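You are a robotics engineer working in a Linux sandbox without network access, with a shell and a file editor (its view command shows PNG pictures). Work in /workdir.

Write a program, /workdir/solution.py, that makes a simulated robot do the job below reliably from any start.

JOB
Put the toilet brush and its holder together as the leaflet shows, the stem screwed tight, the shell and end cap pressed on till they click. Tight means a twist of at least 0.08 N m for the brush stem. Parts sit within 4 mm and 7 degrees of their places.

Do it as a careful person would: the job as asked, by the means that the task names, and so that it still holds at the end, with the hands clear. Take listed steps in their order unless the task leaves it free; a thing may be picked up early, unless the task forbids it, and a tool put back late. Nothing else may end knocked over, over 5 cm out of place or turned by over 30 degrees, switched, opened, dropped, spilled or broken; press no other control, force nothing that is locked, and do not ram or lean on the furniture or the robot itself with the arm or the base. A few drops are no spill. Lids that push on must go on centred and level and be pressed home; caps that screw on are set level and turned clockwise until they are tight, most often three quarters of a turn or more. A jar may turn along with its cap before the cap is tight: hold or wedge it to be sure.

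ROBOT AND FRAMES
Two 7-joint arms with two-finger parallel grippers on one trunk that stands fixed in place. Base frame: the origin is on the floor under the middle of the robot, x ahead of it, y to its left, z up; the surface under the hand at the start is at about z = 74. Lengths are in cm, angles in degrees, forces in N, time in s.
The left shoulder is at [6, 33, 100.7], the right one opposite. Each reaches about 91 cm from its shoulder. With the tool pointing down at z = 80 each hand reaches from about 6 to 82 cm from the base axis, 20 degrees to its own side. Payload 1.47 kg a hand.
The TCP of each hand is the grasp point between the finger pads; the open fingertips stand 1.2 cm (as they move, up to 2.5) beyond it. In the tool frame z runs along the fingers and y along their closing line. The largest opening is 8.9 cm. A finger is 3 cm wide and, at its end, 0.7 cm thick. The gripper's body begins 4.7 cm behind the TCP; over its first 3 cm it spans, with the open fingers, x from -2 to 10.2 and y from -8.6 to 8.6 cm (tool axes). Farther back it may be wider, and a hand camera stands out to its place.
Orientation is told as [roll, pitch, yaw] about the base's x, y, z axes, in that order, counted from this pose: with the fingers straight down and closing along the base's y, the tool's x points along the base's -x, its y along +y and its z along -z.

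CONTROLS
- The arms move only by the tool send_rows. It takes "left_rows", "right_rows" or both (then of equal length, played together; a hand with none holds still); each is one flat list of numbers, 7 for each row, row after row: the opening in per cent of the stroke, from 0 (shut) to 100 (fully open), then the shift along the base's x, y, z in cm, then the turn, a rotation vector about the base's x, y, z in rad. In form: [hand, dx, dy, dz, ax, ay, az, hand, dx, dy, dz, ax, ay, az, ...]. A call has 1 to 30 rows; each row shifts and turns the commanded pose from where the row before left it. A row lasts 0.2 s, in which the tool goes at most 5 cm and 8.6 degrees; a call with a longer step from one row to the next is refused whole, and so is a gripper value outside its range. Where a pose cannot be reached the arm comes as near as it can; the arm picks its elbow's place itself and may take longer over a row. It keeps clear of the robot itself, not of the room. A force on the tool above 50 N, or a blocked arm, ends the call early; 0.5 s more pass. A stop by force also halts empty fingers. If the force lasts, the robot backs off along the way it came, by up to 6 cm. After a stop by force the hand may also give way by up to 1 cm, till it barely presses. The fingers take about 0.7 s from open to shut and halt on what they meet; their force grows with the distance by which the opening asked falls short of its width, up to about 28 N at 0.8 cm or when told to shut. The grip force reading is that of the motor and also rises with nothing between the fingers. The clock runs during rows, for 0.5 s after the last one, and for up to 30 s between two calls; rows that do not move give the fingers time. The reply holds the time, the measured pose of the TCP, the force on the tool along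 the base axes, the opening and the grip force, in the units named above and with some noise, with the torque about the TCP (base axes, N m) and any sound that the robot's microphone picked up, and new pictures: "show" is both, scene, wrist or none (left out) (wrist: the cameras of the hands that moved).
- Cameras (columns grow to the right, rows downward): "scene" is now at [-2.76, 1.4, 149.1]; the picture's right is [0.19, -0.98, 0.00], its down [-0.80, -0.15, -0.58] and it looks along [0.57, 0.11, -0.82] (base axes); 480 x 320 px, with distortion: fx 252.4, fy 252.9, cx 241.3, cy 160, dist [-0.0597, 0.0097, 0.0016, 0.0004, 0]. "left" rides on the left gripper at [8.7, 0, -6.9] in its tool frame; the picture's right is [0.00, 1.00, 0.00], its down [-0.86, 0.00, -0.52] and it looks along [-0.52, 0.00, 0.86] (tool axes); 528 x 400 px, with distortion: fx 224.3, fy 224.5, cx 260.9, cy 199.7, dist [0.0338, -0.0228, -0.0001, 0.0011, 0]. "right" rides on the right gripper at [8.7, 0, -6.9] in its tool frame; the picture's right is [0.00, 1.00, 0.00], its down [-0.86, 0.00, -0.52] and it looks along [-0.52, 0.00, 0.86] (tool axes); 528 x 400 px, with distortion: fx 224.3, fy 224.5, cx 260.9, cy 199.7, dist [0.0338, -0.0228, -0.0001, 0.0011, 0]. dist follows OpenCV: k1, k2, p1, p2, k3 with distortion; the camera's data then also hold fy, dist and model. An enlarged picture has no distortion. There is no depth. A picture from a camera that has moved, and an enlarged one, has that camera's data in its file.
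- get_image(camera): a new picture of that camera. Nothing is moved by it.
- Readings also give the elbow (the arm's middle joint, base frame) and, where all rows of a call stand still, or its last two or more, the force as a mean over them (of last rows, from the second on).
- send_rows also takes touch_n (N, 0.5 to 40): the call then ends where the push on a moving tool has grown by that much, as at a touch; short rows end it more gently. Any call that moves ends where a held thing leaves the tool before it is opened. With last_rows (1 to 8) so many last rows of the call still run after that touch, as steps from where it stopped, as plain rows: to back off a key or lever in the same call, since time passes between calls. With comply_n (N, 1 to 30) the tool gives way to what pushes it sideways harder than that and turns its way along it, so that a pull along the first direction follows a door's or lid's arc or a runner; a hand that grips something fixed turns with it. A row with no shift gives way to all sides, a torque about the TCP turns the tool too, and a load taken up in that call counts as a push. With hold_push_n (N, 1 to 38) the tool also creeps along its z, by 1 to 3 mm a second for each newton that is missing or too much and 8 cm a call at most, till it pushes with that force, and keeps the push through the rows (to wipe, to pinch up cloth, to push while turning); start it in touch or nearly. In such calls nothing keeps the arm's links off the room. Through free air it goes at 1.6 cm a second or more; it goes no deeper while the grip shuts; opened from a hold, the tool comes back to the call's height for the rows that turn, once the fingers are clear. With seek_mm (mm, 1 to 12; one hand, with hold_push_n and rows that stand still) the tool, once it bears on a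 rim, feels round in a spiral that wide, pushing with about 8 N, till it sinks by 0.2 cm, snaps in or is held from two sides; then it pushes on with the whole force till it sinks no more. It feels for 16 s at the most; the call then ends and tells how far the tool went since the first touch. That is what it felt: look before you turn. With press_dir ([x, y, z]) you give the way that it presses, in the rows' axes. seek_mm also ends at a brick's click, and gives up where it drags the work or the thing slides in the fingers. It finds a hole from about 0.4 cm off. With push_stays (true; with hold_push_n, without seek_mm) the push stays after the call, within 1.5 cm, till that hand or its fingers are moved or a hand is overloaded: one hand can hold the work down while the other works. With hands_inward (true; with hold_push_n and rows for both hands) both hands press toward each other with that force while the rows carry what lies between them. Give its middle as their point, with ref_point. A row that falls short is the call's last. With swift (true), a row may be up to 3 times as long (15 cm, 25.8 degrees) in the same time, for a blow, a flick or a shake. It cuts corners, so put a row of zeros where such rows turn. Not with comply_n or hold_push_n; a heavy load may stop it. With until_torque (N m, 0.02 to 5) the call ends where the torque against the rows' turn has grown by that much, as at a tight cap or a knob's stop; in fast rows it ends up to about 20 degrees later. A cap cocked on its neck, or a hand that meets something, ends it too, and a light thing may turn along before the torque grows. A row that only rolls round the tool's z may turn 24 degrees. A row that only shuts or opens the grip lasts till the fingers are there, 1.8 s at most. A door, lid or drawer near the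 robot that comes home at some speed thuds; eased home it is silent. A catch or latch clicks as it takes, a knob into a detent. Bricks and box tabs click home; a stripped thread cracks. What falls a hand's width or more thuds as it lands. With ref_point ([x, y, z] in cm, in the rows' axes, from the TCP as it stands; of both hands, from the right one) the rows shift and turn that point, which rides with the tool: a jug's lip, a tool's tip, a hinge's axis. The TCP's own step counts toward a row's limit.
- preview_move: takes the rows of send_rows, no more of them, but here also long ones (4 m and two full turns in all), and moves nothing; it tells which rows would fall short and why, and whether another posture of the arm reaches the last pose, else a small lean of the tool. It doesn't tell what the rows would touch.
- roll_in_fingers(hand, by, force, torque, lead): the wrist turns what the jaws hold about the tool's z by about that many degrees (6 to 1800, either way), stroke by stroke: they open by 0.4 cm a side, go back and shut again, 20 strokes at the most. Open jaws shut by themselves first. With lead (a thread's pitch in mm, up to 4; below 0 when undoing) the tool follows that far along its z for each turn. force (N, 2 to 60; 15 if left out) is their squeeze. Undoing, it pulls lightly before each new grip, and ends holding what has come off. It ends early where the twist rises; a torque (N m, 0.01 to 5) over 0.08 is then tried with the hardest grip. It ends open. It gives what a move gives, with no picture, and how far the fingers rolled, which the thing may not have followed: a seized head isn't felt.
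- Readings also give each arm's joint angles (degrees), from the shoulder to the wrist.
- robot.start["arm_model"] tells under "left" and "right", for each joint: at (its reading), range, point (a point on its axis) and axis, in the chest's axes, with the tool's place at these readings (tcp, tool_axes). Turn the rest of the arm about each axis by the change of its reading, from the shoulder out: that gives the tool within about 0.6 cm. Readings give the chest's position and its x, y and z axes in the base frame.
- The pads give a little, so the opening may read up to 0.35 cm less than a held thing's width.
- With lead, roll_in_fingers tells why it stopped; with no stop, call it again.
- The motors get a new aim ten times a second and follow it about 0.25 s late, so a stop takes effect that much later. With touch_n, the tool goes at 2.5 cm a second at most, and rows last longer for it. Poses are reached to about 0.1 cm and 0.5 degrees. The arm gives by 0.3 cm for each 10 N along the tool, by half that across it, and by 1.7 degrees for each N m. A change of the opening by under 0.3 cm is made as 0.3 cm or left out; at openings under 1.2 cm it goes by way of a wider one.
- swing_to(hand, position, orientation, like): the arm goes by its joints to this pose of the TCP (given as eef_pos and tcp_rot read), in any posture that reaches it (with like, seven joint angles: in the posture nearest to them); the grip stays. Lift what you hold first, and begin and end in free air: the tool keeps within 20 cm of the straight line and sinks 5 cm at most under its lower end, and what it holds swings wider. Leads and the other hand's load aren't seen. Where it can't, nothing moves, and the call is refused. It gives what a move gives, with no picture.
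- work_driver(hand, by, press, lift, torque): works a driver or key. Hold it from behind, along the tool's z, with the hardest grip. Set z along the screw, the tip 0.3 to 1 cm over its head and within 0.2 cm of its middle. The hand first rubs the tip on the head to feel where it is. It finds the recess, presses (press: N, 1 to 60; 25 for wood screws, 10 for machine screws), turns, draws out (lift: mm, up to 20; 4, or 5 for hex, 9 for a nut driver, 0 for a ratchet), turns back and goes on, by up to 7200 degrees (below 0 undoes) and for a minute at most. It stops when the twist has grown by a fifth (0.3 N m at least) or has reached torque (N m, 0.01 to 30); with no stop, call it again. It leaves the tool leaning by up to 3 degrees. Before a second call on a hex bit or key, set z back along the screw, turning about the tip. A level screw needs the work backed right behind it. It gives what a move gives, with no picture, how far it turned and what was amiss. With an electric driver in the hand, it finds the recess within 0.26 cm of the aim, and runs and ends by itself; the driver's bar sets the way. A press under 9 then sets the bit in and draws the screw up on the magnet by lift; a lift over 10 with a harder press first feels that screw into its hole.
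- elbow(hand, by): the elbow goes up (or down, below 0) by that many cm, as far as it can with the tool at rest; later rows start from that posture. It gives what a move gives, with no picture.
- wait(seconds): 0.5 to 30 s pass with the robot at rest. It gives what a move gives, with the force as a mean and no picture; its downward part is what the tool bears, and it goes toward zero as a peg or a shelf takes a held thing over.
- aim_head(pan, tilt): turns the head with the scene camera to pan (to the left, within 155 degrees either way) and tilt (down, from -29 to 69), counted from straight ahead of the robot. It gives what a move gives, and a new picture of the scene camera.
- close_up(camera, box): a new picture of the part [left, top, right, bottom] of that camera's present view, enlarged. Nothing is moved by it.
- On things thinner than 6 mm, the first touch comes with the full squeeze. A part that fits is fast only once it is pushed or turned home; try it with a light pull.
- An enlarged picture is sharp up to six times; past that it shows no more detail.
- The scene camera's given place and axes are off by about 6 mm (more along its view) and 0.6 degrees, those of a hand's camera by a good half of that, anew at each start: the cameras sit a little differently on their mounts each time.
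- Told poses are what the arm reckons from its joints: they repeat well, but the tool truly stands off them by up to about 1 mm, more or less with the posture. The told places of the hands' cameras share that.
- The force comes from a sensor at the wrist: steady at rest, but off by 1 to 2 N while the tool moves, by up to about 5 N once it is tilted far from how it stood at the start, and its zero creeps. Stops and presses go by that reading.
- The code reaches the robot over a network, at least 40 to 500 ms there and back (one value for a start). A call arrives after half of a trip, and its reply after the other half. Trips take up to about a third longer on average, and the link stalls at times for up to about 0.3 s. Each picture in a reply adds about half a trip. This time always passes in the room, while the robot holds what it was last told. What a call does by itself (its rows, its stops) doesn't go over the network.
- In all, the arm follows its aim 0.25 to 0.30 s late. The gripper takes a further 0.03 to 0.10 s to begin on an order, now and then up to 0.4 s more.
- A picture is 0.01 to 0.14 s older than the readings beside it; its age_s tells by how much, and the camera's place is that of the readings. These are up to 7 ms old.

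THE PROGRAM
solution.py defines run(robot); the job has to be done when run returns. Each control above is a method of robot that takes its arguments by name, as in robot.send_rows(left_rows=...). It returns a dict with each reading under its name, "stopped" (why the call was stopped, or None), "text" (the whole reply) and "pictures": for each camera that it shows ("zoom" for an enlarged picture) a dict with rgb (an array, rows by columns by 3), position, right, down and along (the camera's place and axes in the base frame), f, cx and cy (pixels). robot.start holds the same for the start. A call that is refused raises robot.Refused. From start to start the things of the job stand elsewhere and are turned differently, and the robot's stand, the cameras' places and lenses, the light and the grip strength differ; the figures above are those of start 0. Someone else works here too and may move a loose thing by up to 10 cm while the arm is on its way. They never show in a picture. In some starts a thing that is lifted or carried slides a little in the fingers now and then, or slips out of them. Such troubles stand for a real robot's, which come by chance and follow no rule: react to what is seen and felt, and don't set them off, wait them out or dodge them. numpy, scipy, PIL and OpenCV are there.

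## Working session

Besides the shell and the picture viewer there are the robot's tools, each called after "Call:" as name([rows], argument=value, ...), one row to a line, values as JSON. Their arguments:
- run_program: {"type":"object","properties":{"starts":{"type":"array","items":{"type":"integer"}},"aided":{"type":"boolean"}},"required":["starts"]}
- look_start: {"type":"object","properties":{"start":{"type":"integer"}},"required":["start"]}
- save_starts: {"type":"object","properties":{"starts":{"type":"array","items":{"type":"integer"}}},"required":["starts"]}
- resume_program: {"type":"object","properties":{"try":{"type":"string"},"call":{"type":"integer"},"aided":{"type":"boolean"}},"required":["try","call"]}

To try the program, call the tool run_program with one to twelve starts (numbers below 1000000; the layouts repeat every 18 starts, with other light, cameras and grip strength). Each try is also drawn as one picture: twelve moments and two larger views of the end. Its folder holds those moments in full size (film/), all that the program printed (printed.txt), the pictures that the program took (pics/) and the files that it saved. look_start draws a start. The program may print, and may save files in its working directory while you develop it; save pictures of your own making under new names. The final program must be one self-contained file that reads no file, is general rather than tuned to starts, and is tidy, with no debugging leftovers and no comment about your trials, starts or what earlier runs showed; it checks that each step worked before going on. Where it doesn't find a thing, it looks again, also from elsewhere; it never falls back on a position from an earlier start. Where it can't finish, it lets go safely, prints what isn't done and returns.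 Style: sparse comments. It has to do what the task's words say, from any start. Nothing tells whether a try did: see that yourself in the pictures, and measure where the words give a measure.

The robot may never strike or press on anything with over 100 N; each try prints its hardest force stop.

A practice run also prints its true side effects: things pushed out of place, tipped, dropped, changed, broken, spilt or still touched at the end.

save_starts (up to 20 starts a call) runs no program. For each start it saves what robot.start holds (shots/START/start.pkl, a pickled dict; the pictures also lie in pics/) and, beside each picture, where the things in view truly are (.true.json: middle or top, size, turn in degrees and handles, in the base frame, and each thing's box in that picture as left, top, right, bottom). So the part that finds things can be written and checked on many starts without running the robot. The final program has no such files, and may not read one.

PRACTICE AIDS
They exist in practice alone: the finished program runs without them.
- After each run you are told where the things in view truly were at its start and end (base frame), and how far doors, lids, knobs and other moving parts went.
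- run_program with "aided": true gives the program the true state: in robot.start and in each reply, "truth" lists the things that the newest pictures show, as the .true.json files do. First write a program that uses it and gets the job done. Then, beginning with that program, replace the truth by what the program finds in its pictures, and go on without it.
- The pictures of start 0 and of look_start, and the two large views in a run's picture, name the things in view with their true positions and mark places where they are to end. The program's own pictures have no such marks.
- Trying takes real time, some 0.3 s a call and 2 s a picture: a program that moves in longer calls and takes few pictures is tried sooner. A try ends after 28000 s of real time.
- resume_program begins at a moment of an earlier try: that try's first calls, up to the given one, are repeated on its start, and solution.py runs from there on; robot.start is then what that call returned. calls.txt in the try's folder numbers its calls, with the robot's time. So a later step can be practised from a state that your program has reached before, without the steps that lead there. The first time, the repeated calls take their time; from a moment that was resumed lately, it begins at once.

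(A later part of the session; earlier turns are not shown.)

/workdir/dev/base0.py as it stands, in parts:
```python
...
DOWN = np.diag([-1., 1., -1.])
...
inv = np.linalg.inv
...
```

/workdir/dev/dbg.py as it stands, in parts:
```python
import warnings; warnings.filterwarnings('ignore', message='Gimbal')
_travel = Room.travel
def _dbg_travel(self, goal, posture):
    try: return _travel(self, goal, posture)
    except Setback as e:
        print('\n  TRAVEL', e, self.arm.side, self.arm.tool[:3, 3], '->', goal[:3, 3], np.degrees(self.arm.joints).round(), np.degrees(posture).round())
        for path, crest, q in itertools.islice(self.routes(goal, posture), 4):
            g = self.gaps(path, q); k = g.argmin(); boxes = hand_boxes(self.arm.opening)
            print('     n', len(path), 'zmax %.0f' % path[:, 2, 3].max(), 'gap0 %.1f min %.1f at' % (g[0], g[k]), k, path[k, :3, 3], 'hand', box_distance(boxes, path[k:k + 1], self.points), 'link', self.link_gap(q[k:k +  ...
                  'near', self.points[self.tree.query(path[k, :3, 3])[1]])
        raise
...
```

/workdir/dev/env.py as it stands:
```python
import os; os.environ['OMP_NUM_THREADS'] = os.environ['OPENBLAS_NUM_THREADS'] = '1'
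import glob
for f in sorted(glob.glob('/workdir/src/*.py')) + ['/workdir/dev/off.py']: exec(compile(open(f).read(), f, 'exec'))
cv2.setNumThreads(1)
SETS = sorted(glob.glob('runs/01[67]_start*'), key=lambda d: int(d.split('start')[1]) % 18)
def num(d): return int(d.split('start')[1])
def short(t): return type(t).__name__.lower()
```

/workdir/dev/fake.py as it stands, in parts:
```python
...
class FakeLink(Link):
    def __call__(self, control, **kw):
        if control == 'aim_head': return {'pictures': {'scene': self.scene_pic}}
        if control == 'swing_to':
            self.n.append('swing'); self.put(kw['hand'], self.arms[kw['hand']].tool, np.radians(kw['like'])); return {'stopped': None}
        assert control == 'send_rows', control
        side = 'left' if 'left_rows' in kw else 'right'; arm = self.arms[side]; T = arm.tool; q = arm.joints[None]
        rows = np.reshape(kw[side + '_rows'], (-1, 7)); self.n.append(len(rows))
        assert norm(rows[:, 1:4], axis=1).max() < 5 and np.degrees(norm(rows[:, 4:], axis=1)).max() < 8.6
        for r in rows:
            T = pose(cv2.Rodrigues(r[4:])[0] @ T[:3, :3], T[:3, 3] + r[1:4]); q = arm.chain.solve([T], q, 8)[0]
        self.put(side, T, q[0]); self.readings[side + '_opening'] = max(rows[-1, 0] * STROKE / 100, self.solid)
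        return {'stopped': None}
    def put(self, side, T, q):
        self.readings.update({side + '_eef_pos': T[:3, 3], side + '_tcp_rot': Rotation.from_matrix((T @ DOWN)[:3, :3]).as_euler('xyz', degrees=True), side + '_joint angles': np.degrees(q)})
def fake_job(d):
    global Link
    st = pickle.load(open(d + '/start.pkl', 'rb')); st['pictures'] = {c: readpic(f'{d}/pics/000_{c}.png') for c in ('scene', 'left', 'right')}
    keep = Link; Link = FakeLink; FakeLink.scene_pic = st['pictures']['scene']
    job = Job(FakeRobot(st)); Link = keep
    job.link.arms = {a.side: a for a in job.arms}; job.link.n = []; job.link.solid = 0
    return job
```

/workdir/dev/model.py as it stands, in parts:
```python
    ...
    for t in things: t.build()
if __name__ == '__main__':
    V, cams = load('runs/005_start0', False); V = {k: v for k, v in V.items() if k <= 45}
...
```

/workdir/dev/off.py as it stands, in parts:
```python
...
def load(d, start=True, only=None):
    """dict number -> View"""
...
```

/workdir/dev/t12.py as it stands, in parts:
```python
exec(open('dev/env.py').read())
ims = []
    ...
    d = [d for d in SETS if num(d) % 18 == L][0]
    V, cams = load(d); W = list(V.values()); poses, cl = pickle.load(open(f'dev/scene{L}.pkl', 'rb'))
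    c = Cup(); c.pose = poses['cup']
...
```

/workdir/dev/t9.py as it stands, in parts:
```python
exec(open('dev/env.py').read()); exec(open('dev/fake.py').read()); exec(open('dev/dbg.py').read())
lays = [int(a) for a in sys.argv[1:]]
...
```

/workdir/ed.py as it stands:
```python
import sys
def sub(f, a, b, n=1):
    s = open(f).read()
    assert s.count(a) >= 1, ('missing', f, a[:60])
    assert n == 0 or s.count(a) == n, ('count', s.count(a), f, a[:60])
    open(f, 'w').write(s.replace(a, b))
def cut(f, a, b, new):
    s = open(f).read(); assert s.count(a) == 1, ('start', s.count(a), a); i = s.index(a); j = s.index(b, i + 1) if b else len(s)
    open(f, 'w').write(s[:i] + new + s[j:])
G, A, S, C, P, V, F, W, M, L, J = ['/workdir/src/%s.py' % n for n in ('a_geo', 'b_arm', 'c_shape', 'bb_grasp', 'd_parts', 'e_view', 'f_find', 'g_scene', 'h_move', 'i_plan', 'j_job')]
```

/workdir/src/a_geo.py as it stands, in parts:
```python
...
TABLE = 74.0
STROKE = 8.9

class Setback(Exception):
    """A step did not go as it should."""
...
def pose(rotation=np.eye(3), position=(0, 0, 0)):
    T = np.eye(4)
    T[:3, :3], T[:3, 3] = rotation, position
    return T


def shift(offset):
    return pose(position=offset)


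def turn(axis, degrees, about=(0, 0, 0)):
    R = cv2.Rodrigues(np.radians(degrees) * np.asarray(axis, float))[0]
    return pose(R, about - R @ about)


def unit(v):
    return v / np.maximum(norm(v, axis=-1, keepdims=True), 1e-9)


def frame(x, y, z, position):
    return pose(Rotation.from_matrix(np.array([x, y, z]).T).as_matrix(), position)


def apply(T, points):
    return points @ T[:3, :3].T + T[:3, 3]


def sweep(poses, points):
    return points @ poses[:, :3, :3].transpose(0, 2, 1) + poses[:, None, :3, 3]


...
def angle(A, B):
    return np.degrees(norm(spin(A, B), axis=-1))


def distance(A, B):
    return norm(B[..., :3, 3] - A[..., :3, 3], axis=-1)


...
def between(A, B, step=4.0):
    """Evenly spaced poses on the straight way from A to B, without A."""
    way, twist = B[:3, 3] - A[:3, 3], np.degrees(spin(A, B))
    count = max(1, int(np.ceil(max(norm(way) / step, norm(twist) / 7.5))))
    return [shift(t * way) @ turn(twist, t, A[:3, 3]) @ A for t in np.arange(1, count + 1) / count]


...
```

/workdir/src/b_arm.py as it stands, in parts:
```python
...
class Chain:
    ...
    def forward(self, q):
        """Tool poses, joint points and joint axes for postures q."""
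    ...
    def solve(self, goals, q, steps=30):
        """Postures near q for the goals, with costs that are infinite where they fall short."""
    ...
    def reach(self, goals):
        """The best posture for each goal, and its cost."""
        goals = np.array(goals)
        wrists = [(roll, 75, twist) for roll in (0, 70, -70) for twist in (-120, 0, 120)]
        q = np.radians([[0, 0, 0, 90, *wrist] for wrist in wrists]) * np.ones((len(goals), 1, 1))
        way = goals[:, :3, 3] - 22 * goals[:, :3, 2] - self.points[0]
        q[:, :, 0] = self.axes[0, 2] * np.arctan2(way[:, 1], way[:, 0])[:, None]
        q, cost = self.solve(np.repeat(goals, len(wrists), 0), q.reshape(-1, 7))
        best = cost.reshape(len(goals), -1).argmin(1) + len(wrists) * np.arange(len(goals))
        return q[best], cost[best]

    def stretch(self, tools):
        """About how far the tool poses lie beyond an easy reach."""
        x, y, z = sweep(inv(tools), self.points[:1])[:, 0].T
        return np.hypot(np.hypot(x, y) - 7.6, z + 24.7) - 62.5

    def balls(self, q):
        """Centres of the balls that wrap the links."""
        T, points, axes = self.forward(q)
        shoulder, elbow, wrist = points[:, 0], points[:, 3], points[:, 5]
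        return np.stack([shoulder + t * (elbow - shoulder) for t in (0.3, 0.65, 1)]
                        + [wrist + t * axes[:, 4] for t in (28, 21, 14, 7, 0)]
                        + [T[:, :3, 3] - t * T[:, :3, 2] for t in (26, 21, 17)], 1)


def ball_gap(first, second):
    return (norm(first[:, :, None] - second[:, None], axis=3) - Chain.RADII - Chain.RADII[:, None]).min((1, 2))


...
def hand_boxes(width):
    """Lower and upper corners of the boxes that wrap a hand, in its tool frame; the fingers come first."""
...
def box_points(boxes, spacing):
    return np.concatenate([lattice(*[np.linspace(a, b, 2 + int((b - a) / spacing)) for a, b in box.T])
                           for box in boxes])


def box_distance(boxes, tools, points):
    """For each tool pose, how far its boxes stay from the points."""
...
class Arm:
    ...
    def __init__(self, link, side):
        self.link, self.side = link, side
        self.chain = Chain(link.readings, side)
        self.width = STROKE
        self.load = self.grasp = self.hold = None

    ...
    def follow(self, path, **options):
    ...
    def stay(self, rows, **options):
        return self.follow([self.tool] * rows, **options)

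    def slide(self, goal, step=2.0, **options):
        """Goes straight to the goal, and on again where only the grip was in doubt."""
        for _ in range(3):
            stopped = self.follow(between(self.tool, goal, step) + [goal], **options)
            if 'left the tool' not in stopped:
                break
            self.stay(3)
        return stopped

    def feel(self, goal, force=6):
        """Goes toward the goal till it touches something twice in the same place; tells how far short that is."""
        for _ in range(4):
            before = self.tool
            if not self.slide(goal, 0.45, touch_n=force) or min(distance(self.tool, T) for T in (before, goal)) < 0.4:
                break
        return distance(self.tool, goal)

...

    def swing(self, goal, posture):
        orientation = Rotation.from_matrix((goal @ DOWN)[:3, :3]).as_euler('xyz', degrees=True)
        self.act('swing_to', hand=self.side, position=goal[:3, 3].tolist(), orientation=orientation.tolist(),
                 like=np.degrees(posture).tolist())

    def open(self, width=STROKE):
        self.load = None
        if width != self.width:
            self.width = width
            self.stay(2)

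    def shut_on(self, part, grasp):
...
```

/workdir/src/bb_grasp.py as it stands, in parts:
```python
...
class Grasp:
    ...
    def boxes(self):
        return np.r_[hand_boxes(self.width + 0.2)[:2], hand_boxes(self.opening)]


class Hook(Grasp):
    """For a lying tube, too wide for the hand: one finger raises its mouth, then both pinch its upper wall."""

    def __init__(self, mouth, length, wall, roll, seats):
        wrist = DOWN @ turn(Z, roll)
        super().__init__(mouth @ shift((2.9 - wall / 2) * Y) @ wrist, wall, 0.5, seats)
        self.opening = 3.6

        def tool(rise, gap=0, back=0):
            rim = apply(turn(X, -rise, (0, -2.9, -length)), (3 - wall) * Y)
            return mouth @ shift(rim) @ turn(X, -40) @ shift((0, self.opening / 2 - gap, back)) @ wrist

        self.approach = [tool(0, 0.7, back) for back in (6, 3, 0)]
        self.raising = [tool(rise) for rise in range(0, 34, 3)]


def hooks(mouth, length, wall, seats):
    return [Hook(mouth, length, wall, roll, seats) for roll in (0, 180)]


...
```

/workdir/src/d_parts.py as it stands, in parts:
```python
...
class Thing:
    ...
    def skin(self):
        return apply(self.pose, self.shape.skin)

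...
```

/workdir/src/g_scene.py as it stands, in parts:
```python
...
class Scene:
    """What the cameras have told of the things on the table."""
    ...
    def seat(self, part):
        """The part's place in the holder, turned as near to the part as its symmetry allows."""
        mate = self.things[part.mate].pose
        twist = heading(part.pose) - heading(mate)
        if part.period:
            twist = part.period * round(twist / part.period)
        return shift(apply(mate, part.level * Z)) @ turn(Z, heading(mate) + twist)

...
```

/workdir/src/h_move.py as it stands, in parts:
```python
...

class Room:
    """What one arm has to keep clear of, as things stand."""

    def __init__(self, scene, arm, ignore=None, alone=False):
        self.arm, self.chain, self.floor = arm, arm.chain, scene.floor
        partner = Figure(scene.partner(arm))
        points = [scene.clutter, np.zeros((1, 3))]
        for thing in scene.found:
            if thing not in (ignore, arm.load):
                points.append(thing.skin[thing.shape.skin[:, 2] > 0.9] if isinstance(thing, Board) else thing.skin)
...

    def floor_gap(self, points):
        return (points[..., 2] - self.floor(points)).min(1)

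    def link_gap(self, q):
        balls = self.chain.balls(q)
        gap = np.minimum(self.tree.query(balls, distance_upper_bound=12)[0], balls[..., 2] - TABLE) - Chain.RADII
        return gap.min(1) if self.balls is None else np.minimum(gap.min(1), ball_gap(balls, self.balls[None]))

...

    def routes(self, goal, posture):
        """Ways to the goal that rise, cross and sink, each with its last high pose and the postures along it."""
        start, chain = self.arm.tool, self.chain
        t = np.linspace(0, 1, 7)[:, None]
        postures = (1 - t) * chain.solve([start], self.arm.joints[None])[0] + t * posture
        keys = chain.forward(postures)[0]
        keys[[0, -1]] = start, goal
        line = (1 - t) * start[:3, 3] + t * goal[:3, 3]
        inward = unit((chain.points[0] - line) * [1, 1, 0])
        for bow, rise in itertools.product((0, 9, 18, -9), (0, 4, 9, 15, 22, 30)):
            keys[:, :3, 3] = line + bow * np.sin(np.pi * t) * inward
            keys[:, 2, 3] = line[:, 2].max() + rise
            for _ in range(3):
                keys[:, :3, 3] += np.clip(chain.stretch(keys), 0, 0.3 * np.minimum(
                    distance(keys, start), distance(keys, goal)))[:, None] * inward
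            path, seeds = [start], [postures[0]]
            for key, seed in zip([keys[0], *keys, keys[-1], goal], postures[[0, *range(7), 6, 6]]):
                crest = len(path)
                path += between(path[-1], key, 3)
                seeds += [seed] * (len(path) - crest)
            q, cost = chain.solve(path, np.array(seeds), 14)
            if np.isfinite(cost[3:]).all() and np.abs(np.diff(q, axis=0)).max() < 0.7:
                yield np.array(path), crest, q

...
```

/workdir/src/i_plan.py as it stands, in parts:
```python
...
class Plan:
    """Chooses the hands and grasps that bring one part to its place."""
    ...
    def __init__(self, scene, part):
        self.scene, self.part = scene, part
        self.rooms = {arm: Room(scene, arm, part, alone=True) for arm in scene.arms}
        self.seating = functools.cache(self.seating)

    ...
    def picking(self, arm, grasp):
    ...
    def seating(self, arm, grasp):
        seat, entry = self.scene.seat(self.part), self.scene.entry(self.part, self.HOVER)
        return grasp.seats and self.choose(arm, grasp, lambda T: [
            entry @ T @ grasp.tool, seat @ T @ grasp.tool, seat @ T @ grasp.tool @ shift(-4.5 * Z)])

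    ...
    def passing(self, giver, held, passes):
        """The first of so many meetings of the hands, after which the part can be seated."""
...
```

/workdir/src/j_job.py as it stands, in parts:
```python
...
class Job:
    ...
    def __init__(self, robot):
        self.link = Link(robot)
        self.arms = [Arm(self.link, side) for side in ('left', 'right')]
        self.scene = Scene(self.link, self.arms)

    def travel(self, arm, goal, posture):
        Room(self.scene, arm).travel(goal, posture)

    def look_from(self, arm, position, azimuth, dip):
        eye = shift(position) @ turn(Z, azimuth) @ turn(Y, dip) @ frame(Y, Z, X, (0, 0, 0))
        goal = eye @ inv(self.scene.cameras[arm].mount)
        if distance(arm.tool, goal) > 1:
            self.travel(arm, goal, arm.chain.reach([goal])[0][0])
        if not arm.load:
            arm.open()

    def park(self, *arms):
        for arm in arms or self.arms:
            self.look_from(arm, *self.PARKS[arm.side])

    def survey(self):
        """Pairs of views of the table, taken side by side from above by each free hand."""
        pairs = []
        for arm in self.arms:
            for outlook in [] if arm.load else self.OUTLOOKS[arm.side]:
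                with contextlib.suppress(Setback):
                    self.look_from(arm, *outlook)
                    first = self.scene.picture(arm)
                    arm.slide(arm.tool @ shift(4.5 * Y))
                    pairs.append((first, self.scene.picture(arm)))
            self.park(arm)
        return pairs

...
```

```bash
cd /workdir && python - <<'EOF'
from ed import *
cut(M, "    def routes(", None, '''    def exits(self, tool, posture, risk):
        """Poses straight up or back from this one, each with its posture and the cost of going there."""
        inward = unit((self.chain.points[0] - tool[:3, 3]) * [1, 1, 0])
        yield Exit(0, tool, posture)
        for way in Z, unit(Z + inward), -tool[:3, 2]:
            cost, q = 0, posture[None]
            for length in range(2, 32, 2):
                T = shift(length * way) @ tool
                q, strain = self.chain.solve([T], q, 4)
                cost += 0.005 + risk(T[None], q)
                if cost + strain[0] == np.inf:
                    break
                if length % 6 == 0:
                    yield Exit(cost, T, q[0])

    def route(self, goal, posture):
        """The safest way to the goal: straight out, across by the joints, and straight in."""
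        ends, postures = np.array([self.arm.tool, goal]), np.array([self.arm.joints, posture])
        margins = np.minimum(self.gaps(ends, postures), 2)[:, None]

        def risk(tools, q):
            gaps, away = self.gaps(tools, q), distance(ends[:, None], tools)
            if (gaps < np.minimum((margins - 0.4 + 0.05 * away).min(0), 0.3)).any():
                return np.inf
            return (np.maximum(0, np.minimum((margins + 0.15 * away).min(0), 3.5) - gaps) ** 2).sum()

        best, least = None, np.inf
        options = itertools.product(*[self.exits(T, q, risk) for T, q in zip(ends, postures)], (0, 0.3, 0.6))
        for cost, out, back, lift in sorted(((out.cost + back.cost + 0.1 * lift, out, back, lift)
                                             for out, back, lift in options), key=lambda option: option[0]):
            if 2 * cost + 0.05 > least:
                break
            t = np.linspace(0, 1, 4 + int(12 * max(np.abs(back.posture - out.posture).max(), 3 * lift)))[:, None]
            q = (1 - t) * out.posture + t * back.posture - lift * np.sin(np.pi * t) * np.eye(7)[1]
            cost += risk(self.chain.forward(q)[0], q)
            if cost < least:
                best, least = (out.tool, q, back.tool), cost
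        if best is None:
            raise Setback('there is no free way for the arm')
        return best

    def travel(self, goal, posture):
        arm = self.arm
        out, postures, back = self.route(goal, posture)
        tools = np.array([*self.chain.forward(postures[:-1])[0], back])
        stopped = arm.slide(out, 3)
        for leg in np.array_split(np.arange(len(tools)), 1 + len(tools) // 11):
            stopped = stopped or arm.swing(tools[leg[-1]], postures[leg[-1]])
        if stopped or arm.slide(goal) or distance(arm.tool, goal) > 0.8 or angle(arm.tool, goal) > 3:
            raise Setback('the arm did not get where it should')
''')
sub(M, "class Room:", "Exit = collections.namedtuple('Exit', 'cost tool posture')\n\n\nclass Room:")
cut(M, '    """What one arm', "    def floor_gap", '''    """What one arm has to keep clear of: as things stand or, when planning ahead, with the other arm parked."""

    def __init__(self, scene, arm, ignore=None, ahead=False):
        self.arm, self.chain, self.floor = arm, arm.chain, scene.floor
        partner = scene.partner(arm)
        posture = (partner.parked if ahead else partner.joints)[None]
        self.balls = partner.chain.balls(posture)
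        points = [scene.clutter, apply(partner.chain.forward(posture)[0][0], box_points(hand_boxes(partner.opening), 1))]
        for thing in scene.found:
            if thing not in (ignore, arm.load):
                points.append(thing.skin[thing.shape.skin[:, 2] > 0.9] if isinstance(thing, Board) else thing.skin)
        self.points = np.concatenate(points)
        self.tree = cKDTree(self.points)

''')
sub(M, """        return gap.min(1) if self.balls is None else np.minimum(gap.min(1), ball_gap(balls, self.balls[None]))""",
"""        return np.min([gap.min(1), ball_gap(balls, self.balls), balls[:, -4:, 0].min(1) - TRUNK], 0)""")
sub(G, "STROKE = 8.9", "TRUNK = 16.0\nSTROKE = 8.9")
sub(A, "        self.load = self.grasp = self.hold = None", "        self.parked = self.joints\n        self.load = self.grasp = self.hold = None")
cut(A, "    def slide(", "    def feel(", '''    def slide(self, goal, step=2.0, **options):
        """Goes straight to the goal, and on again where only the grip was in doubt."""
        stopped = ''
        for _ in range(3):
            if distance(self.tool, goal) > 0.03 or angle(self.tool, goal) > 0.2:
                stopped = self.follow(between(self.tool, goal, step) + [goal], **options)
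            if 'left the tool' not in stopped:
                return stopped
            self.stay(3)
        return ''

''')
cut(A, "    def swing(", "    def open(", '''    def swing(self, goal, posture):
        orientation = Rotation.from_matrix((goal @ DOWN)[:3, :3]).as_euler('xyz', degrees=True)
        with contextlib.suppress(Refusal):
            for _ in range(3):
                stopped = self.act('swing_to', hand=self.side, position=goal[:3, 3].tolist(),
                                   orientation=orientation.tolist(), like=np.degrees(posture).tolist())
                if 'left the tool' not in stopped:
                    return stopped
        return self.slide(goal, 3)

''')
sub(L, "Room(scene, arm, part, alone=True)", "Room(scene, arm, part, ahead=True)")
cut(J, "    def look_from(", "    def park(", '''    def outlook(self, arm, position, azimuth, dip):
        eye = shift(position) @ turn(Z, azimuth) @ turn(Y, dip) @ frame(Y, Z, X, (0, 0, 0))
        tool = eye @ inv(self.scene.cameras[arm].mount)
        return tool, arm.chain.reach([tool])[0][0]

    def look_from(self, arm, outlook):
        goal, posture = self.outlook(arm, *outlook)
        if distance(arm.tool, goal) > 1:
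            self.travel(arm, goal, posture)
        if not arm.load:
            arm.open()

''')
sub(J, "self.look_from(arm, *self.PARKS[arm.side])", "self.look_from(arm, self.PARKS[arm.side])")
sub(J, "self.look_from(arm, *outlook)", "self.look_from(arm, outlook)")
sub(J, """        self.scene = Scene(self.link, self.arms)
""", """        self.scene = Scene(self.link, self.arms)
        for arm in self.arms:
            arm.parked = self.outlook(arm, *self.PARKS[arm.side])[1]
""")
sub('dev/fake.py', "self.put(kw['hand'], self.arms[kw['hand']].tool, np.radians(kw['like']))", "self.put(kw['hand'], pose(Rotation.from_euler('xyz', kw['orientation'], degrees=True).as_matrix(), kw['position']) @ DOWN, np.radians(kw['like']))")
open('dev/dbg.py','w').write('''import warnings; warnings.filterwarnings('ignore', message='Gimbal')
_travel = Room.travel
def _dbg_travel(self, goal, posture):
    try: return _travel(self, goal, posture)
    except Setback as e:
        print('\\n  TRAVEL', e, self.arm.side, self.arm.tool[:3, 3], '->', goal[:3, 3], np.degrees(self.arm.joints).round(), np.degrees(posture).round(), self.gaps(np.array([self.arm.tool, goal]), np.array([self.arm.joints, posture])))
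        raise
Room.travel = _dbg_travel
''')
EOF
cat > dev/plan_all.sh <<'EOF'
(python dev/t9.py 0 1 2 3 4 5 6 7 > /tmp/a.txt 2>&1 & python dev/t9.py 8 9 10 12 13 14 15 > /tmp/b.txt 2>&1; wait); cat /tmp/a.txt /tmp/b.txt | grep -v -E '^   [a-z]+ \[. G c0\.[03] s1 dip[0-9] rel0 z[0-9]+\] [0-9]s' | sed 's/ swings / sw/; s/ rows / r/' | cut -c1-230
EOF
timeout 570 bash dev/plan_all.sh
```

```text
layout 0
   shell FAIL no hand can take it where it lies ['attempt', 'pick'] 1s r0 sw10
   stem [L G c0.0 s0 dip70 rel70 z85] [R G c0.2 s0 dip31 rel110 z89] [L G c0.0 s1 dip62 rel0 z92] 13s r107 sw20
   grip [L G c0.4 s1 dip20 rel20 z82] 4s r63 sw7
   cap [L G c1.2 s1 dip19 rel20 z77] 4s r44 sw10
layout 1
   shell [L H c0.5 s0 dip55 rel180 z86] [R G c0.0 s1 dip90 rel0 z104] 5s r90 sw31
   stem [L G c0.0 s0 dip70 rel70 z85] [R G c0.2 s0 dip31 rel110 z89] [L G c0.0 s1 dip62 rel0 z100] 16s r110 sw21
   grip [L G c0.3 s0 dip8 rel90 z77] [R G c0.4 s1 dip52 rel20 z91] 4s r110 sw18
layout 2
   shell FAIL no hand can take it where it lies ['attempt', 'pick'] 1s r0 sw10
   stem [L G c0.0 s0 dip70 rel70 z84] [R G c0.2 s0 dip31 rel110 z89] [L G c0.0 s1 dip62 rel0 z100] 14s r102 sw20
layout 3
   shell FAIL no hand can take it where it lies ['attempt', 'pick'] 1s r4 sw10
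   cap [L G c1.2 s1 dip18 rel20 z78] 2s r44 sw7
layout 4
   shell [L H c0.5 s0 dip50 rel180 z85] [R G c0.4 s1 dip80 rel20 z95] 4s r88 sw33
   stem [L G c0.0 s0 dip70 rel70 z84] [R G c0.2 s0 dip31 rel110 z89] [L G c0.0 s1 dip56 rel0 z100] 14s r95 sw23
   grip [L G c0.4 s1 dip20 rel20 z82] 2s r69 sw7
layout 5
   shell [L H c0.5 s1 dip51 rel0 z86] 2s r57 sw17
   stem [L G c0.0 s0 dip70 rel70 z84] [R G c0.2 s0 dip31 rel110 z89] [L G c0.0 s1 dip56 rel0 z92] 12s r103 sw22
   cap [L G c1.2 s1 dip22 rel20 z78] 2s r48 sw8
layout 6
   shell [L H c0.5 s0 dip57 rel180 z86] [R G c0.9 s1 dip69 rel45 z95] 4s r96 sw30
   stem [L G c0.0 s0 dip70 rel70 z84] [R G c0.2 s0 dip80 rel110 z97] [L G c0.0 s1 dip56 rel0 z100] 14s r103 sw24
layout 7
   shell [L H c0.5 s0 dip54 rel180 z86] [R G c0.0 s1 dip90 rel0 z104] 5s r87 sw26
   guard [L G c1.2 s1 dip8 rel20 z78] 2s r54 sw7
   stem [L G c0.0 s0 dip70 rel70 z84] [R G c0.2 s0 dip31 rel110 z89] [L G c0.0 s1 dip56 rel0 z100] 14s r102 sw21
   cap [L G c1.2 s1 dip20 rel20 z77] 5s r44 sw8
layout 8
   shell [L H c0.5 s0 dip51 rel180 z86] [R G c0.0 s1 dip90 rel0 z104] 9s r91 sw27
layout 9
   shell [L H c0.5 s0 dip45 rel180 z86] [R G c0.0 s1 dip90 rel0 z104] 4s r80 sw30
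   guard [L G c1.2 s1 dip20 rel20 z79] 2s r54 sw6
   grip [L G c0.4 s1 dip20 rel20 z83] 2s r66 sw7
layout 10
   shell [L H c0.5 s1 dip51 rel0 z86] 2s r56 sw18
   stem [L G c0.0 s0 dip70 rel70 z84] [R G c0.2 s0 dip31 rel110 z89] [L G c0.0 s1 dip62 rel0 z100] 14s r114 sw23
   grip [L G c1.2 s1 dip20 rel20 z82] 7s r63 sw9
   cap FAIL no hand can take it where it lies ['attempt', 'pick'] 1s r0 sw0
layout 12
   shell [L H c0.5 s1 dip51 rel0 z86] 2s r57 sw16
   head [L G c2.1 s1 dip3 rel90 z77] 5s r83 sw10
   stem [L G c0.0 s0 dip70 rel70 z84] [R G c0.2 s0 dip31 rel110 z89] [L G c0.0 s1 dip62 rel0 z100] 18s r106 sw20
   grip [L G c0.4 s1 dip20 rel20 z82] 2s r66 sw7
layout 13
   shell FAIL no hand can take it where it lies ['attempt', 'pick'] 1s r0 sw10
   stem [L G c0.0 s0 dip70 rel70 z85] [R G c0.2 s0 dip31 rel110 z89] [L G c0.0 s1 dip56 rel0 z100] 14s r98 sw21
layout 14
   shell [L H c0.5 s1 dip50 rel0 z86] 2s r53 sw15
   grip [L G c0.4 s1 dip20 rel20 z82] 2s r66 sw7
   cap [R G c1.2 s1 dip20 rel20 z77] 2s r45 sw7
layout 15
   shell FAIL no hand can take it where it lies ['attempt', 'pick'] 1s r0 sw11
   head [L G c0.9 s1 dip44 rel45 z86] 3s r73 sw12
   stem [L G c0.0 s0 dip70 rel70 z85] [R G c0.2 s0 dip31 rel110 z89] [L G c0.0 s1 dip56 rel0 z100] 14s r102 sw22
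```

```bash
cd /workdir && cat > dev/t13.py <<'EOF'
exec(open('dev/env.py').read()); exec(open('dev/fake.py').read()); exec(open('dev/dbg.py').read())
def setup(L, name):
    d = [d for d in SETS if num(d) % 18 == L][0]
    job = fake_job(d); sc = job.scene
    poses, sc.clutter = pickle.load(open(f'dev/scene{L}.pkl', 'rb'))
    for n, t in sc.things.items(): t.pose = poses[n]
    for n in job.ORDER[:job.ORDER.index(name)]:
        p = sc.things[n]; p.pose = UPRIGHT; p.pose = sc.seat(p); sc.mounted.append(p)
    return job, sc, sc.things[name]
def why(sc, room, way, boxes):
    way = np.array(way); bulk = boxes + (boxes[:, 0, 2] < -3)[:, None, None] * [[-0.4], [0.4]]
    q, c = room.chain.reach(way)
    hit = {t.name: round(float(box_distance(bulk, way, t.skin).min()), 1) for t in sc.found if box_distance(bulk, way, t.skin).min() < .3}
    return f'floor {room.floor_gap(sweep(way, box_points(boxes, 2.5))).min():.1f} stretch {room.chain.stretch(way).max():.1f} box {box_distance(bulk, way, room.points)} {hit} ik {c.max():.1f} link {room.link_gap(q).min():.1f}'
if __name__ == '__main__':
  for L in map(int, sys.argv[2:]):
    job, sc, part = setup(L, sys.argv[1]); plan = Plan(sc, part); print('layout', L, part.middle, part.pose[:3, 2])
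    if part.name == 'shell':
        for g in part.grasps:
            if g.raising:
                for T in part.turns:
                    tools = part.pose @ T @ (g.approach + g.raising[-1:])
                    if tools[0, 2, 2] < 0: print('  ', g.seats, tools[2, :3, 3], why(sc, plan.rooms[job.arms[0]], [*tools, shift(4 * Z) @ tools[-1]], g.boxes))
    else:
        for g, arm in itertools.product(part.grasps, job.arms):
            c = plan.picking(arm, g)
            if c: print('  ', arm.side, g.seats, g.cost, g.tool[:3, 3], g.tool[:3, 2], round(c.cost, 2), bool(plan.seating(arm, g)), arm.side == 'right' and bool(plan.passing(arm, g, 1)))
EOF
python dev/t13.py shell 0 2 3 13 15; python dev/t13.py stem 0 | grep right
```

```text
layout 0 [49.75 28.67 77.04] [0.99 0.11 0.  ]
   True [54.25 29.21 80.6 ] floor 3.1 stretch 4.3 box [3.07 4.   4.   4.   4.  ] {'shell': -0.3} ik inf link 1.2
   True [54.25 29.21 80.6 ] floor 3.1 stretch 4.3 box [3.02 4.   4.   4.   4.  ] {'shell': -0.3} ik inf link 1.2
   False [45.23 28.17 80.57] floor 3.1 stretch -41.0 box [ 4.    2.63 -0.03  2.66  4.  ] {'cup': -0.0, 'shell': -0.3} ik 1.4 link 4.8
   False [45.23 28.17 80.57] floor 3.1 stretch -41.0 box [4.   2.67 0.76 4.   4.  ] {'shell': -0.3} ik 1.3 link 4.8
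layout 2 [64.59 51.14 77.29] [ 0.75 -0.65 -0.1 ]
   True [68.6  48.33 80.33] floor 2.7 stretch 15.6 box [-4.13 -3.44 -2.54 -0.45  0.59] {'leaflet': -4.1, 'shell': -0.3} ik inf link -3.9
   True [68.6  48.33 80.33] floor 2.7 stretch 15.6 box [-4.09 -3.68 -3.   -0.45  0.59] {'leaflet': -4.1, 'shell': -0.3} ik inf link -4.5
   False [61.75 54.24 81.24] floor 3.0 stretch -11.8 box [ 0.64 -0.11 -0.11  1.94  4.  ] {'shell': -0.3} ik 0.1 link 14.8
   False [61.75 54.24 81.24] floor 3.0 stretch -11.8 box [4.   2.26 0.64 4.   4.  ] {'shell': -0.3} ik inf link 14.8
layout 3 [22.78 36.68 77.25] [1.   0.03 0.09]
   True [26.99 36.76 81.19] floor 2.9 stretch -24.3 box [-0.79 -0.79 -0.05  4.    4.  ] {'cup': -0.8, 'shell': -0.3} ik 0.1 link 4.2
   True [26.99 36.76 81.19] floor 2.9 stretch -24.3 box [-0.79 -0.79 -0.05  4.    4.  ] {'cup': -0.8, 'shell': -0.3} ik 0.0 link 4.2
   False [17.94 36.51 80.38] floor 2.9 stretch -53.0 box [4. 4. 4. 4. 4.] {'shell': -0.3} ik inf link -27.7
   False [17.94 36.51 80.38] floor 2.9 stretch -53.0 box [4. 4. 4. 4. 4.] {'shell': -0.3} ik inf link -26.2
layout 13 [54.73 50.52 77.65] [ 0.95 -0.27 -0.13]
   True [59.51 49.18 80.58] floor 2.9 stretch 11.8 box [-2.02 -1.55 -0.77  2.38  4.  ] {'leaflet': -2.0, 'shell': -0.3} ik inf link -4.6
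   True [59.51 49.18 80.58] floor 2.9 stretch 11.8 box [-2.44 -1.76 -1.17  2.38  4.  ] {'leaflet': -2.4, 'shell': -0.3} ik inf link -4.4
   False [50.84 51.64 81.75] floor 3.5 stretch -28.3 box [-0.46 -1.6  -1.6   4.    4.  ] {'cup': -1.6, 'shell': -0.3} ik 0.3 link 5.3
   False [50.84 51.64 81.75] floor 3.5 stretch -28.3 box [-0.46 -1.6  -1.6   4.    4.  ] {'cup': -1.6, 'shell': -0.3} ik 0.4 link 5.3
layout 15 [68.99 57.04 77.14] [ 0.13 -0.99 -0.02]
   True [70.46 52.58 80.48] floor 2.7 stretch 2.8 box [ 0.23 -0.   -0.    2.15  4.  ] {'leaflet': -0.0, 'shell': -0.3} ik inf link 2.2
   True [70.46 52.58 80.48] floor 2.7 stretch 2.8 box [-2.19 -2.32 -2.39  1.71  2.02] {'leaflet': -2.4, 'shell': -0.3} ik inf link 2.2
   False [69.26 61.58 80.67] floor 2.9 stretch 14.5 box [ 0.62 -0.44 -0.44  4.    4.  ] {'shell': -0.3} ik inf link 12.6
   False [69.26 61.58 80.67] floor 2.9 stretch 14.5 box [ 0.62 -0.44 -0.44  4.    4.  ] {'shell': -0.3} ik inf link 12.2
   right True 0.0 [-0.   0.  16.1] [ 0.  0. -1.] 0.0 False False
   right True 0.3 [-0.  0. 17.] [ 0.  0. -1.] 0.0 False False
```

```bash
cd /workdir && cat > /tmp/u.py <<'EOF'
__name__='x'; exec(open('dev/t13.py').read())
job, sc, part = setup(0, 'stem'); plan = Plan(sc, part)
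for g in part.grasps: print(g.seats, g.cost, g.tool[:3,3], g.tool[:3,2], [bool(plan.picking(a,g)) for a in job.arms])
g = [g for g in part.grasps if not g.seats][0]
for T in part.turns:
    tools = part.pose @ T @ g.approach
    print(tools[0,:3,2], why(sc, plan.rooms[job.arms[1]], tools, g.boxes), np.degrees(job.arms[1].chain.reach(tools[-1:])[0]).round())
EOF
python /tmp/u.py
```

```text
True 0.0 [-0.   0.  16.1] [ 0.  0. -1.] [False, True]
False 0.0 [-0.85  0.    8.99] [0.94 0.   0.34] [False, False]
False 0.0 [-0.9  0.   9.3] [1. 0. 0.] [False, False]
False 0.0 [-0.85  0.    9.61] [ 0.94  0.   -0.34] [True, False]
False 0.0 [0.85 0.   9.61] [-0.94  0.   -0.34] [True, False]
False 0.0 [0.9 0.  9.3] [-1.  0. -0.] [True, False]
False 0.0 [0.85 0.   8.99] [-0.94  0.    0.34] [False, False]
False 0.2 [-0.85  0.    4.29] [0.94 0.   0.34] [False, False]
False 0.2 [-0.91  0.    4.6 ] [1. 0. 0.] [False, False]
False 0.2 [-0.85  0.    4.91] [ 0.94  0.   -0.34] [False, False]
False 0.2 [0.85 0.   4.91] [-0.94  0.   -0.34] [True, False]
False 0.2 [0.91 0.   4.6 ] [-1.  0. -0.] [False, False]
False 0.2 [0.85 0.   4.29] [-0.94  0.    0.34] [False, False]
True 0.3 [-0.  0. 17.] [ 0.  0. -1.] [False, True]
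False 0.3 [-1.69  0.    8.68] [0.94 0.   0.34] [False, False]
False 0.3 [-1.8  0.   9.3] [1. 0. 0.] [False, False]
False 0.3 [-1.69  0.    9.92] [ 0.94  0.   -0.34] [True, False]
False 0.3 [1.69 0.   9.92] [-0.94  0.   -0.34] [True, False]
False 0.3 [1.8 0.  9.3] [-1.  0. -0.] [True, False]
False 0.3 [1.69 0.   8.68] [-0.94  0.    0.34] [False, False]
False 0.5 [-1.28  0.    3.32] [0.71 0.   0.71] [False, False]
False 0.5 [-1.7   0.    3.98] [0.94 0.   0.34] [False, False]
False 0.5 [-1.81  0.    4.6 ] [1. 0. 0.] [False, False]
False 0.5 [-1.7   0.    5.22] [ 0.94  0.   -0.34] [False, False]
False 0.5 [1.7  0.   5.22] [-0.94  0.   -0.34] [True, False]
False 0.5 [1.81 0.   4.6 ] [-1.  0. -0.] [False, False]
False 0.5 [1.7  0.   3.98] [-0.94  0.    0.34] [False, False]
False 0.5 [1.28 0.   3.32] [-0.71  0.    0.71] [False, False]
False 0.8 [-2.14  0.    9.48] [0.94 0.   0.34] [False, False]
False 0.8 [-1.95  0.   10.2 ] [1. 0. 0.] [False, False]
False 0.8 [-1.53  0.   10.81] [ 0.94  0.   -0.34] [True, False]
False 0.8 [ 1.53  0.   10.81] [-0.94  0.   -0.34] [True, False]
False 0.8 [ 1.95  0.   10.2 ] [-1.  0. -0.] [True, False]
False 0.8 [2.14 0.   9.48] [-0.94  0.    0.34] [False, False]
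False 1.0 [-0.75  0.    2.58] [0.71 0.   0.71] [False, False]
False 1.0 [-2.02  0.    3.85] [0.71 0.   0.71] [False, False]
False 1.0 [-1.53  0.    3.08] [0.94 0.   0.34] [False, False]
False 1.0 [-1.96  0.    3.7 ] [1. 0. 0.] [False, False]
False 1.0 [-2.15  0.    4.42] [ 0.94  0.   -0.34] [False, False]
False 1.0 [-2.02  0.    5.35] [ 0.71  0.   -0.71] [True, False]
False 1.0 [2.15 0.   4.42] [-0.94  0.   -0.34] [False, False]
False 1.0 [1.96 0.   3.7 ] [-1.  0. -0.] [False, False]
False 1.0 [1.53 0.   3.08] [-0.94  0.    0.34] [False, False]
False 1.0 [2.02 0.   3.85] [-0.71  0.    0.71] [False, False]
False 1.0 [0.75 0.   2.58] [-0.71  0.    0.71] [False, False]
[0.93 0.11 0.34] floor -7.4 stretch -32.3 box [-0.86 -1.5  -1.5 ] {'rack': -2.4, 'stem': 0.1} ik 0.7 link -26.6 [[  55.   50.  -22.  145. -140.  111.   22.]]
[0.82 0.46 0.34] floor -6.7 stretch -31.6 box [ 0.9  -0.16 -0.16] {'rack': -2.4, 'stem': 0.1} ik 0.6 link -27.5 [[-24.  47.  16. 143. 134. 109. -16.]]
[0.58 0.74 0.34] floor -6.6 stretch -27.0 box [3.62 2.16 1.72] {'rack': -2.2, 'stem': 0.1} ik 0.4 link -28.5 [[-25.  48.   9. 131. 110. 103.  -1.]]
[0.26 0.9  0.34] floor -6.5 stretch -18.0 box [-0.09 -0.85 -0.85] {'rack': -1.9, 'stem': 0.1} ik 0.3 link -28.0 [[-25.  53.   8. 113.  89. 104.  14.]]
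[-0.11  0.94  0.34] floor -6.5 stretch -7.3 box [-3.4  -3.46 -3.3 ] {'rack': -1.8, 'stem': 0.1} ik 0.2 link -25.9 [[-23.  64.   8.  91.  73. 112.  29.]]
[-0.46  0.82  0.34] floor -6.5 stretch 2.8 box [-3.37 -4.28 -4.21] {'rack': -2.2, 'stem': 0.1} ik inf link -21.2 [[-18.  80.  10.  58.  64. 128.  45.]]
[-0.74  0.59  0.34] floor -6.5 stretch 11.4 box [-1.98 -2.98 -3.12] {'rack': -2.4, 'stem': 0.1} ik inf link -15.3 [[-14. 104.  34.  17.  43. 147.  68.]]
[-0.9   0.26  0.34] floor -6.5 stretch 17.9 box [-0.49 -0.49  0.19] {'rack': -2.3, 'stem': 0.1} ik inf link -6.3 [[ -2.  96.  39.  20.  13. 164.  48.]]
[-0.93 -0.1   0.34] floor -6.6 stretch 21.9 box [3.54 3.15 1.7 ] {'rack': -2.1, 'stem': 0.1} ik inf link -9.5 [[ 18.  89. -11.  29.   3. 161. -15.]]
[-0.82 -0.45  0.34] floor -6.6 stretch 20.9 box [-0.81  1.67  0.92] {'rack': -2.3, 'leaflet': -0.8, 'stem': 0.1} ik inf link -10.4 [[ 41.  92. -49.  42.  -3. 155. -58.]]
[-0.59 -0.73  0.34] floor -6.6 stretch 16.0 box [-0.72 -0.23 -0.54] {'rack': -2.4, 'leaflet': -0.7, 'stem': 0.1} ik inf link -14.4 [[ 39. 104. -52.  18. -18. 153. -68.]]
[-0.26 -0.9   0.35] floor -7.5 stretch 8.8 box [-0.93 -1.88 -2.05] {'rack': -2.4, 'cap': 0.2, 'stem': 0.1} ik inf link -19.1 [[ 41. 108. -24.  10. -62. 143. -72.]]
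[ 0.1  -0.93  0.35] floor -7.5 stretch -0.4 box [-1.93 -2.38 -2.32] {'rack': -2.4, 'stem': 0.1} ik 0.3 link -23.4 [[ 48.  74.  -9.  71. -66. 122. -39.]]
[ 0.45 -0.82  0.35] floor -7.5 stretch -10.9 box [ 0.03 -1.08 -1.08] {'rack': -2.4, 'stem': 0.1} ik 0.2 link -27.2 [[ 50.  60.  -6.  99. -79. 110. -24.]]
[ 0.73 -0.58  0.35] floor -7.5 stretch -21.4 box [-2.05  0.09  0.09] {'rack': -2.4, 'stem': 0.1} ik 0.3 link -28.7 [[ 52.  51.  -7. 120. -96. 104.  -9.]]
[ 0.9  -0.26  0.35] floor -7.5 stretch -29.0 box [-0.8  -1.47 -1.47] {'rack': -2.4, 'stem': 0.1} ik 0.5 link -28.6 [[  51.   47.   -9.  136. -118.  105.    5.]]
```

```bash
cd /workdir && cat > /tmp/u.py <<'EOF'
__name__='x'; exec(open('dev/t13.py').read())
job, sc, part = setup(0, 'stem'); plan = Plan(sc, part)
g = part.grasps[4]; ch = job.arms[1].chain
for T in part.turns:
    tools = part.pose @ T @ g.approach
    q = ch.reach(tools[-1:])[0]
    if ch.stretch(tools).max() < 3: print(tools[0,:3,2], why(sc, plan.rooms[job.arms[1]], tools, g.boxes), np.degrees(q).round(), ch.balls(q)[0,:,2].round())
T, pts, axes = ch.forward(np.radians([[0,0,0,90,0,0,0],[0,0,0,90,0,90,0]])); print(pts, T[:,:3,3])
EOF
python /tmp/u.py
```

```text
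[-0.26 -0.9  -0.34] floor 7.6 stretch 3.0 box [4. 4. 4.] {'stem': 0.1} ik inf link -5.8 [[ 37.  62.  -6.  60. -38. 114. 141.]] [104. 107. 110.  84.  88.  91.  95.  99.  93.  92.  90.]
[ 0.11 -0.94 -0.34] floor 7.6 stretch -6.6 box [4. 4. 4.] {'stem': 0.1} ik 0.2 link -2.9 [[ 42.  45.  -5.  91. -51.  94. 142.]] [106. 112. 118.  79.  84.  89.  94.  99.  93.  92.  90.]
[ 0.46 -0.82 -0.34] floor 7.6 stretch -17.8 box [4. 4. 4.] {'stem': 0.1} ik 0.3 link -7.1 [[ 44.  32.  -4. 114. -68.  78. 145.]] [107. 115. 123.  76.  82.  87.  93.  99.  93.  92.  90.]
[ 0.74 -0.59 -0.34] floor 7.6 stretch -28.4 box [4. 4. 4.] {'stem': 0.1} ik 0.5 link -7.2 [[ 37.  21.   0. 132. -93.  66. 151.]] [108. 117. 126.  74.  81.  87.  93.  99.  93.  92.  90.]
[ 0.9  -0.26 -0.34] floor 7.6 stretch -34.8 box [4. 4. 4.] {'stem': 0.1} ik 0.2 link -23.6 [[ 44.  39.  -4. 140.  56. -68.   1.]] [107. 113. 120.  58.  65.  72.  79.  86.  93.  92.  90.]
[ 0.93  0.1  -0.34] floor 7.6 stretch -35.3 box [4. 4. 4.] {'stem': 0.1} ik 0.9 link -22.8 [[ 35.  38. -14. 152.  14. -76.  11.]] [107. 114. 121.  59.  66.  72.  79.  86.  94.  92.  90.]
[ 0.82  0.45 -0.34] floor 7.6 stretch -35.9 box [4. 4. 4.] {'stem': 0.1} ik 0.4 link -23.0 [[-11.  38.  11. 150. -28. -73. -10.]] [107. 114. 121.  58.  65.  72.  79.  86.  94.  92.  91.]
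[ 0.59  0.73 -0.34] floor 7.6 stretch -33.2 box [4.   3.05 2.1 ] {'stem': 0.1} ik 0.2 link -23.3 [[-19.  41.   3. 133. -70. -66.   5.]] [106. 113. 119.  58.  65.  72.  79.  86.  94.  92.  91.]
[ 0.26  0.9  -0.35] floor 7.6 stretch -25.5 box [2.13 1.2  0.67] {'stem': 0.1} ik 0.4 link -6.6 [[ -15.   24.    5.  127.   83.   68. -149.]] [108. 117. 125.  75.  81.  87.  93.  99.  94.  92.  91.]
[-0.1   0.93 -0.35] floor 7.6 stretch -14.0 box [ 1.37 -0.02 -0.95] {'stem': 0.1} ik 0.2 link -4.7 [[ -16.   36.    5.  107.   61.   83. -144.]] [107. 114. 121.  77.  82.  88.  93.  99.  94.  92.  91.]
[-0.45  0.82 -0.35] floor 7.6 stretch -3.2 box [ 1.24  0.09 -0.83] {'stem': 0.1} ik 0.2 link -1.2 [[ -13.   50.    6.   82.   46.  100. -141.]] [105. 110. 116.  80.  85.  90.  94.  99.  94.  92.  91.]
[[[  5.99 -33.01 100.71]
  [  5.99 -33.01 100.71]
  [  5.99 -33.01 130.01]
  [ 11.23 -33.01 130.01]
  [ 45.48 -33.   137.76]
  [ 45.48 -33.   137.76]
  [ 55.19 -33.   145.36]]

 [[  5.99 -33.01 100.71]
  [  5.99 -33.01 100.71]
  [  5.99 -33.01 130.01]
  [ 11.23 -33.01 130.01]
  [ 45.48 -33.   137.76]
  [ 45.48 -33.   137.76]
  [ 53.09 -33.   128.06]]] [[ 70.17 -32.99 145.37]
 [ 53.09 -33.   113.08]]
```

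```bash
cd /workdir && python - <<'EOF'
from ed import *
sub(A, """        return np.stack([shoulder""", """        forearm = axes[:, 4] * np.sign((self.points[3] - self.points[5]) @ self.axes[4])
        return np.stack([shoulder""")
sub(A, "wrist + t * axes[:, 4] for", "wrist + t * forearm for")
sub(A, "[(roll, 75, twist) for roll in (0, 70, -70) for twist in (-120, 0, 120)]", "[(*bend, twist) for bend in ((0, 75), (80, 75), (-80, 75), (0, -50)) for twist in (-120, 0, 120)]")
sub(C, """    def __init__(self, mouth, length, wall, roll, seats):
        wrist = DOWN @ turn(Z, roll)
        super().__init__(mouth @ shift((2.9 - wall / 2) * Y) @ wrist, wall, 0.5, seats)""", """    def __init__(self, mouth, length, wall, skew, roll, seats):
        wrist = turn(Y, skew) @ DOWN @ turn(Z, roll)
        super().__init__(mouth @ shift((2.9 - wall / 2) * Y) @ wrist, wall, 0.5 + abs(skew) / 40, seats)""")
sub(C, "@ shift((0, self.opening / 2 - gap, back)) @ wrist", "@ shift((self.opening / 2 - gap) * Y) @ wrist @ shift(-back * Z)")
sub(C, "Hook(mouth, length, wall, roll, seats) for roll in (0, 180)]", "Hook(mouth, length, wall, skew, roll, seats) for skew in range(-54, 55, 18) for roll in (0, 180)]")
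EOF
timeout 570 bash dev/plan_all.sh | grep -v "s1 dip[12][0-9] rel20"
```

```text
layout 0
   shell [L H c1.4 s1 dip59 rel36 z86] 2s r60 sw21
   stem [R G c0.0 s0 dip70 rel70 z85] [L G c0.0 s1 dip36 rel0 z94] 5s r80 sw14
layout 1
   shell [L H c0.5 s0 dip55 rel180 z86] [R G c0.0 s1 dip90 rel0 z88] 5s r98 sw31
   stem [R G c0.0 s0 dip70 rel70 z85] [L G c0.0 s1 dip36 rel0 z94] 5s r76 sw12
   grip [R G c2.1 s1 dip8 rel90 z77] 2s r67 sw9
layout 2
   shell [L H c0.9 s0 dip44 rel162 z86] [R G c0.0 s1 dip83 rel0 z89] 3s r85 sw25
   stem [R G c0.0 s0 dip70 rel70 z84] [L G c0.0 s1 dip36 rel0 z94] 5s r77 sw14
layout 3
   shell [L H c1.4 s1 dip56 rel36 z86] 2s r61 sw18
layout 4
   shell [L H c0.5 s0 dip50 rel180 z85] [R G c0.4 s1 dip80 rel20 z87] 4s r89 sw34
   stem [R G c0.3 s0 dip70 rel70 z85] [L G c0.0 s1 dip48 rel0 z93] 5s r83 sw18
layout 5
   shell [L H c0.5 s1 dip51 rel0 z86] 2s r57 sw17
   stem [R G c0.0 s0 dip70 rel70 z84] [L G c0.0 s1 dip36 rel0 z94] 5s r73 sw14
layout 6
   shell [L H c0.9 s1 dip47 rel18 z86] 2s r61 sw18
   stem [R G c0.3 s0 dip70 rel70 z85] [L G c0.0 s1 dip48 rel0 z93] 5s r77 sw18
layout 7
   shell [L H c0.9 s1 dip47 rel18 z86] 2s r57 sw17
   guard [L G c1.2 s1 dip8 rel20 z78] 2s r54 sw7
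   stem [R G c0.0 s0 dip70 rel70 z84] [L G c0.0 s1 dip36 rel0 z94] 5s r77 sw14
layout 8
   shell [L H c0.5 s0 dip51 rel180 z86] [R G c0.0 s1 dip90 rel0 z96] 10s r99 sw27
layout 9
   shell [L H c1.9 s1 dip65 rel54 z86] 2s r53 sw18
layout 10
   shell [L H c0.5 s1 dip51 rel0 z86] 2s r56 sw18
   stem [R G c0.0 s0 dip70 rel70 z84] [L G c0.0 s1 dip36 rel0 z94] 5s r76 sw12
   cap [R G c1.7 s1 dip59 rel45 z77] 2s r40 sw11
layout 12
   shell [L H c0.5 s1 dip51 rel0 z86] 2s r57 sw16
   head [L G c2.1 s1 dip3 rel90 z77] 5s r83 sw10
   stem [R G c0.0 s0 dip70 rel70 z84] [L G c0.0 s1 dip36 rel0 z94] 5s r80 sw12
layout 13
   shell [L H c1.9 s0 dip65 rel126 z86] [R G c0.0 s1 dip66 rel0 z90] 5s r101 sw31
   stem [R G c0.0 s0 dip70 rel70 z85] [L G c0.0 s1 dip36 rel0 z94] 5s r75 sw14
layout 14
   shell [L H c0.5 s1 dip50 rel0 z86] 2s r53 sw15
layout 15
   shell [L H c0.9 s1 dip49 rel18 z86] 2s r61 sw22
   stem [R G c0.0 s0 dip70 rel70 z85] [L G c0.0 s1 dip48 rel0 z93] 5s r82 sw17
```

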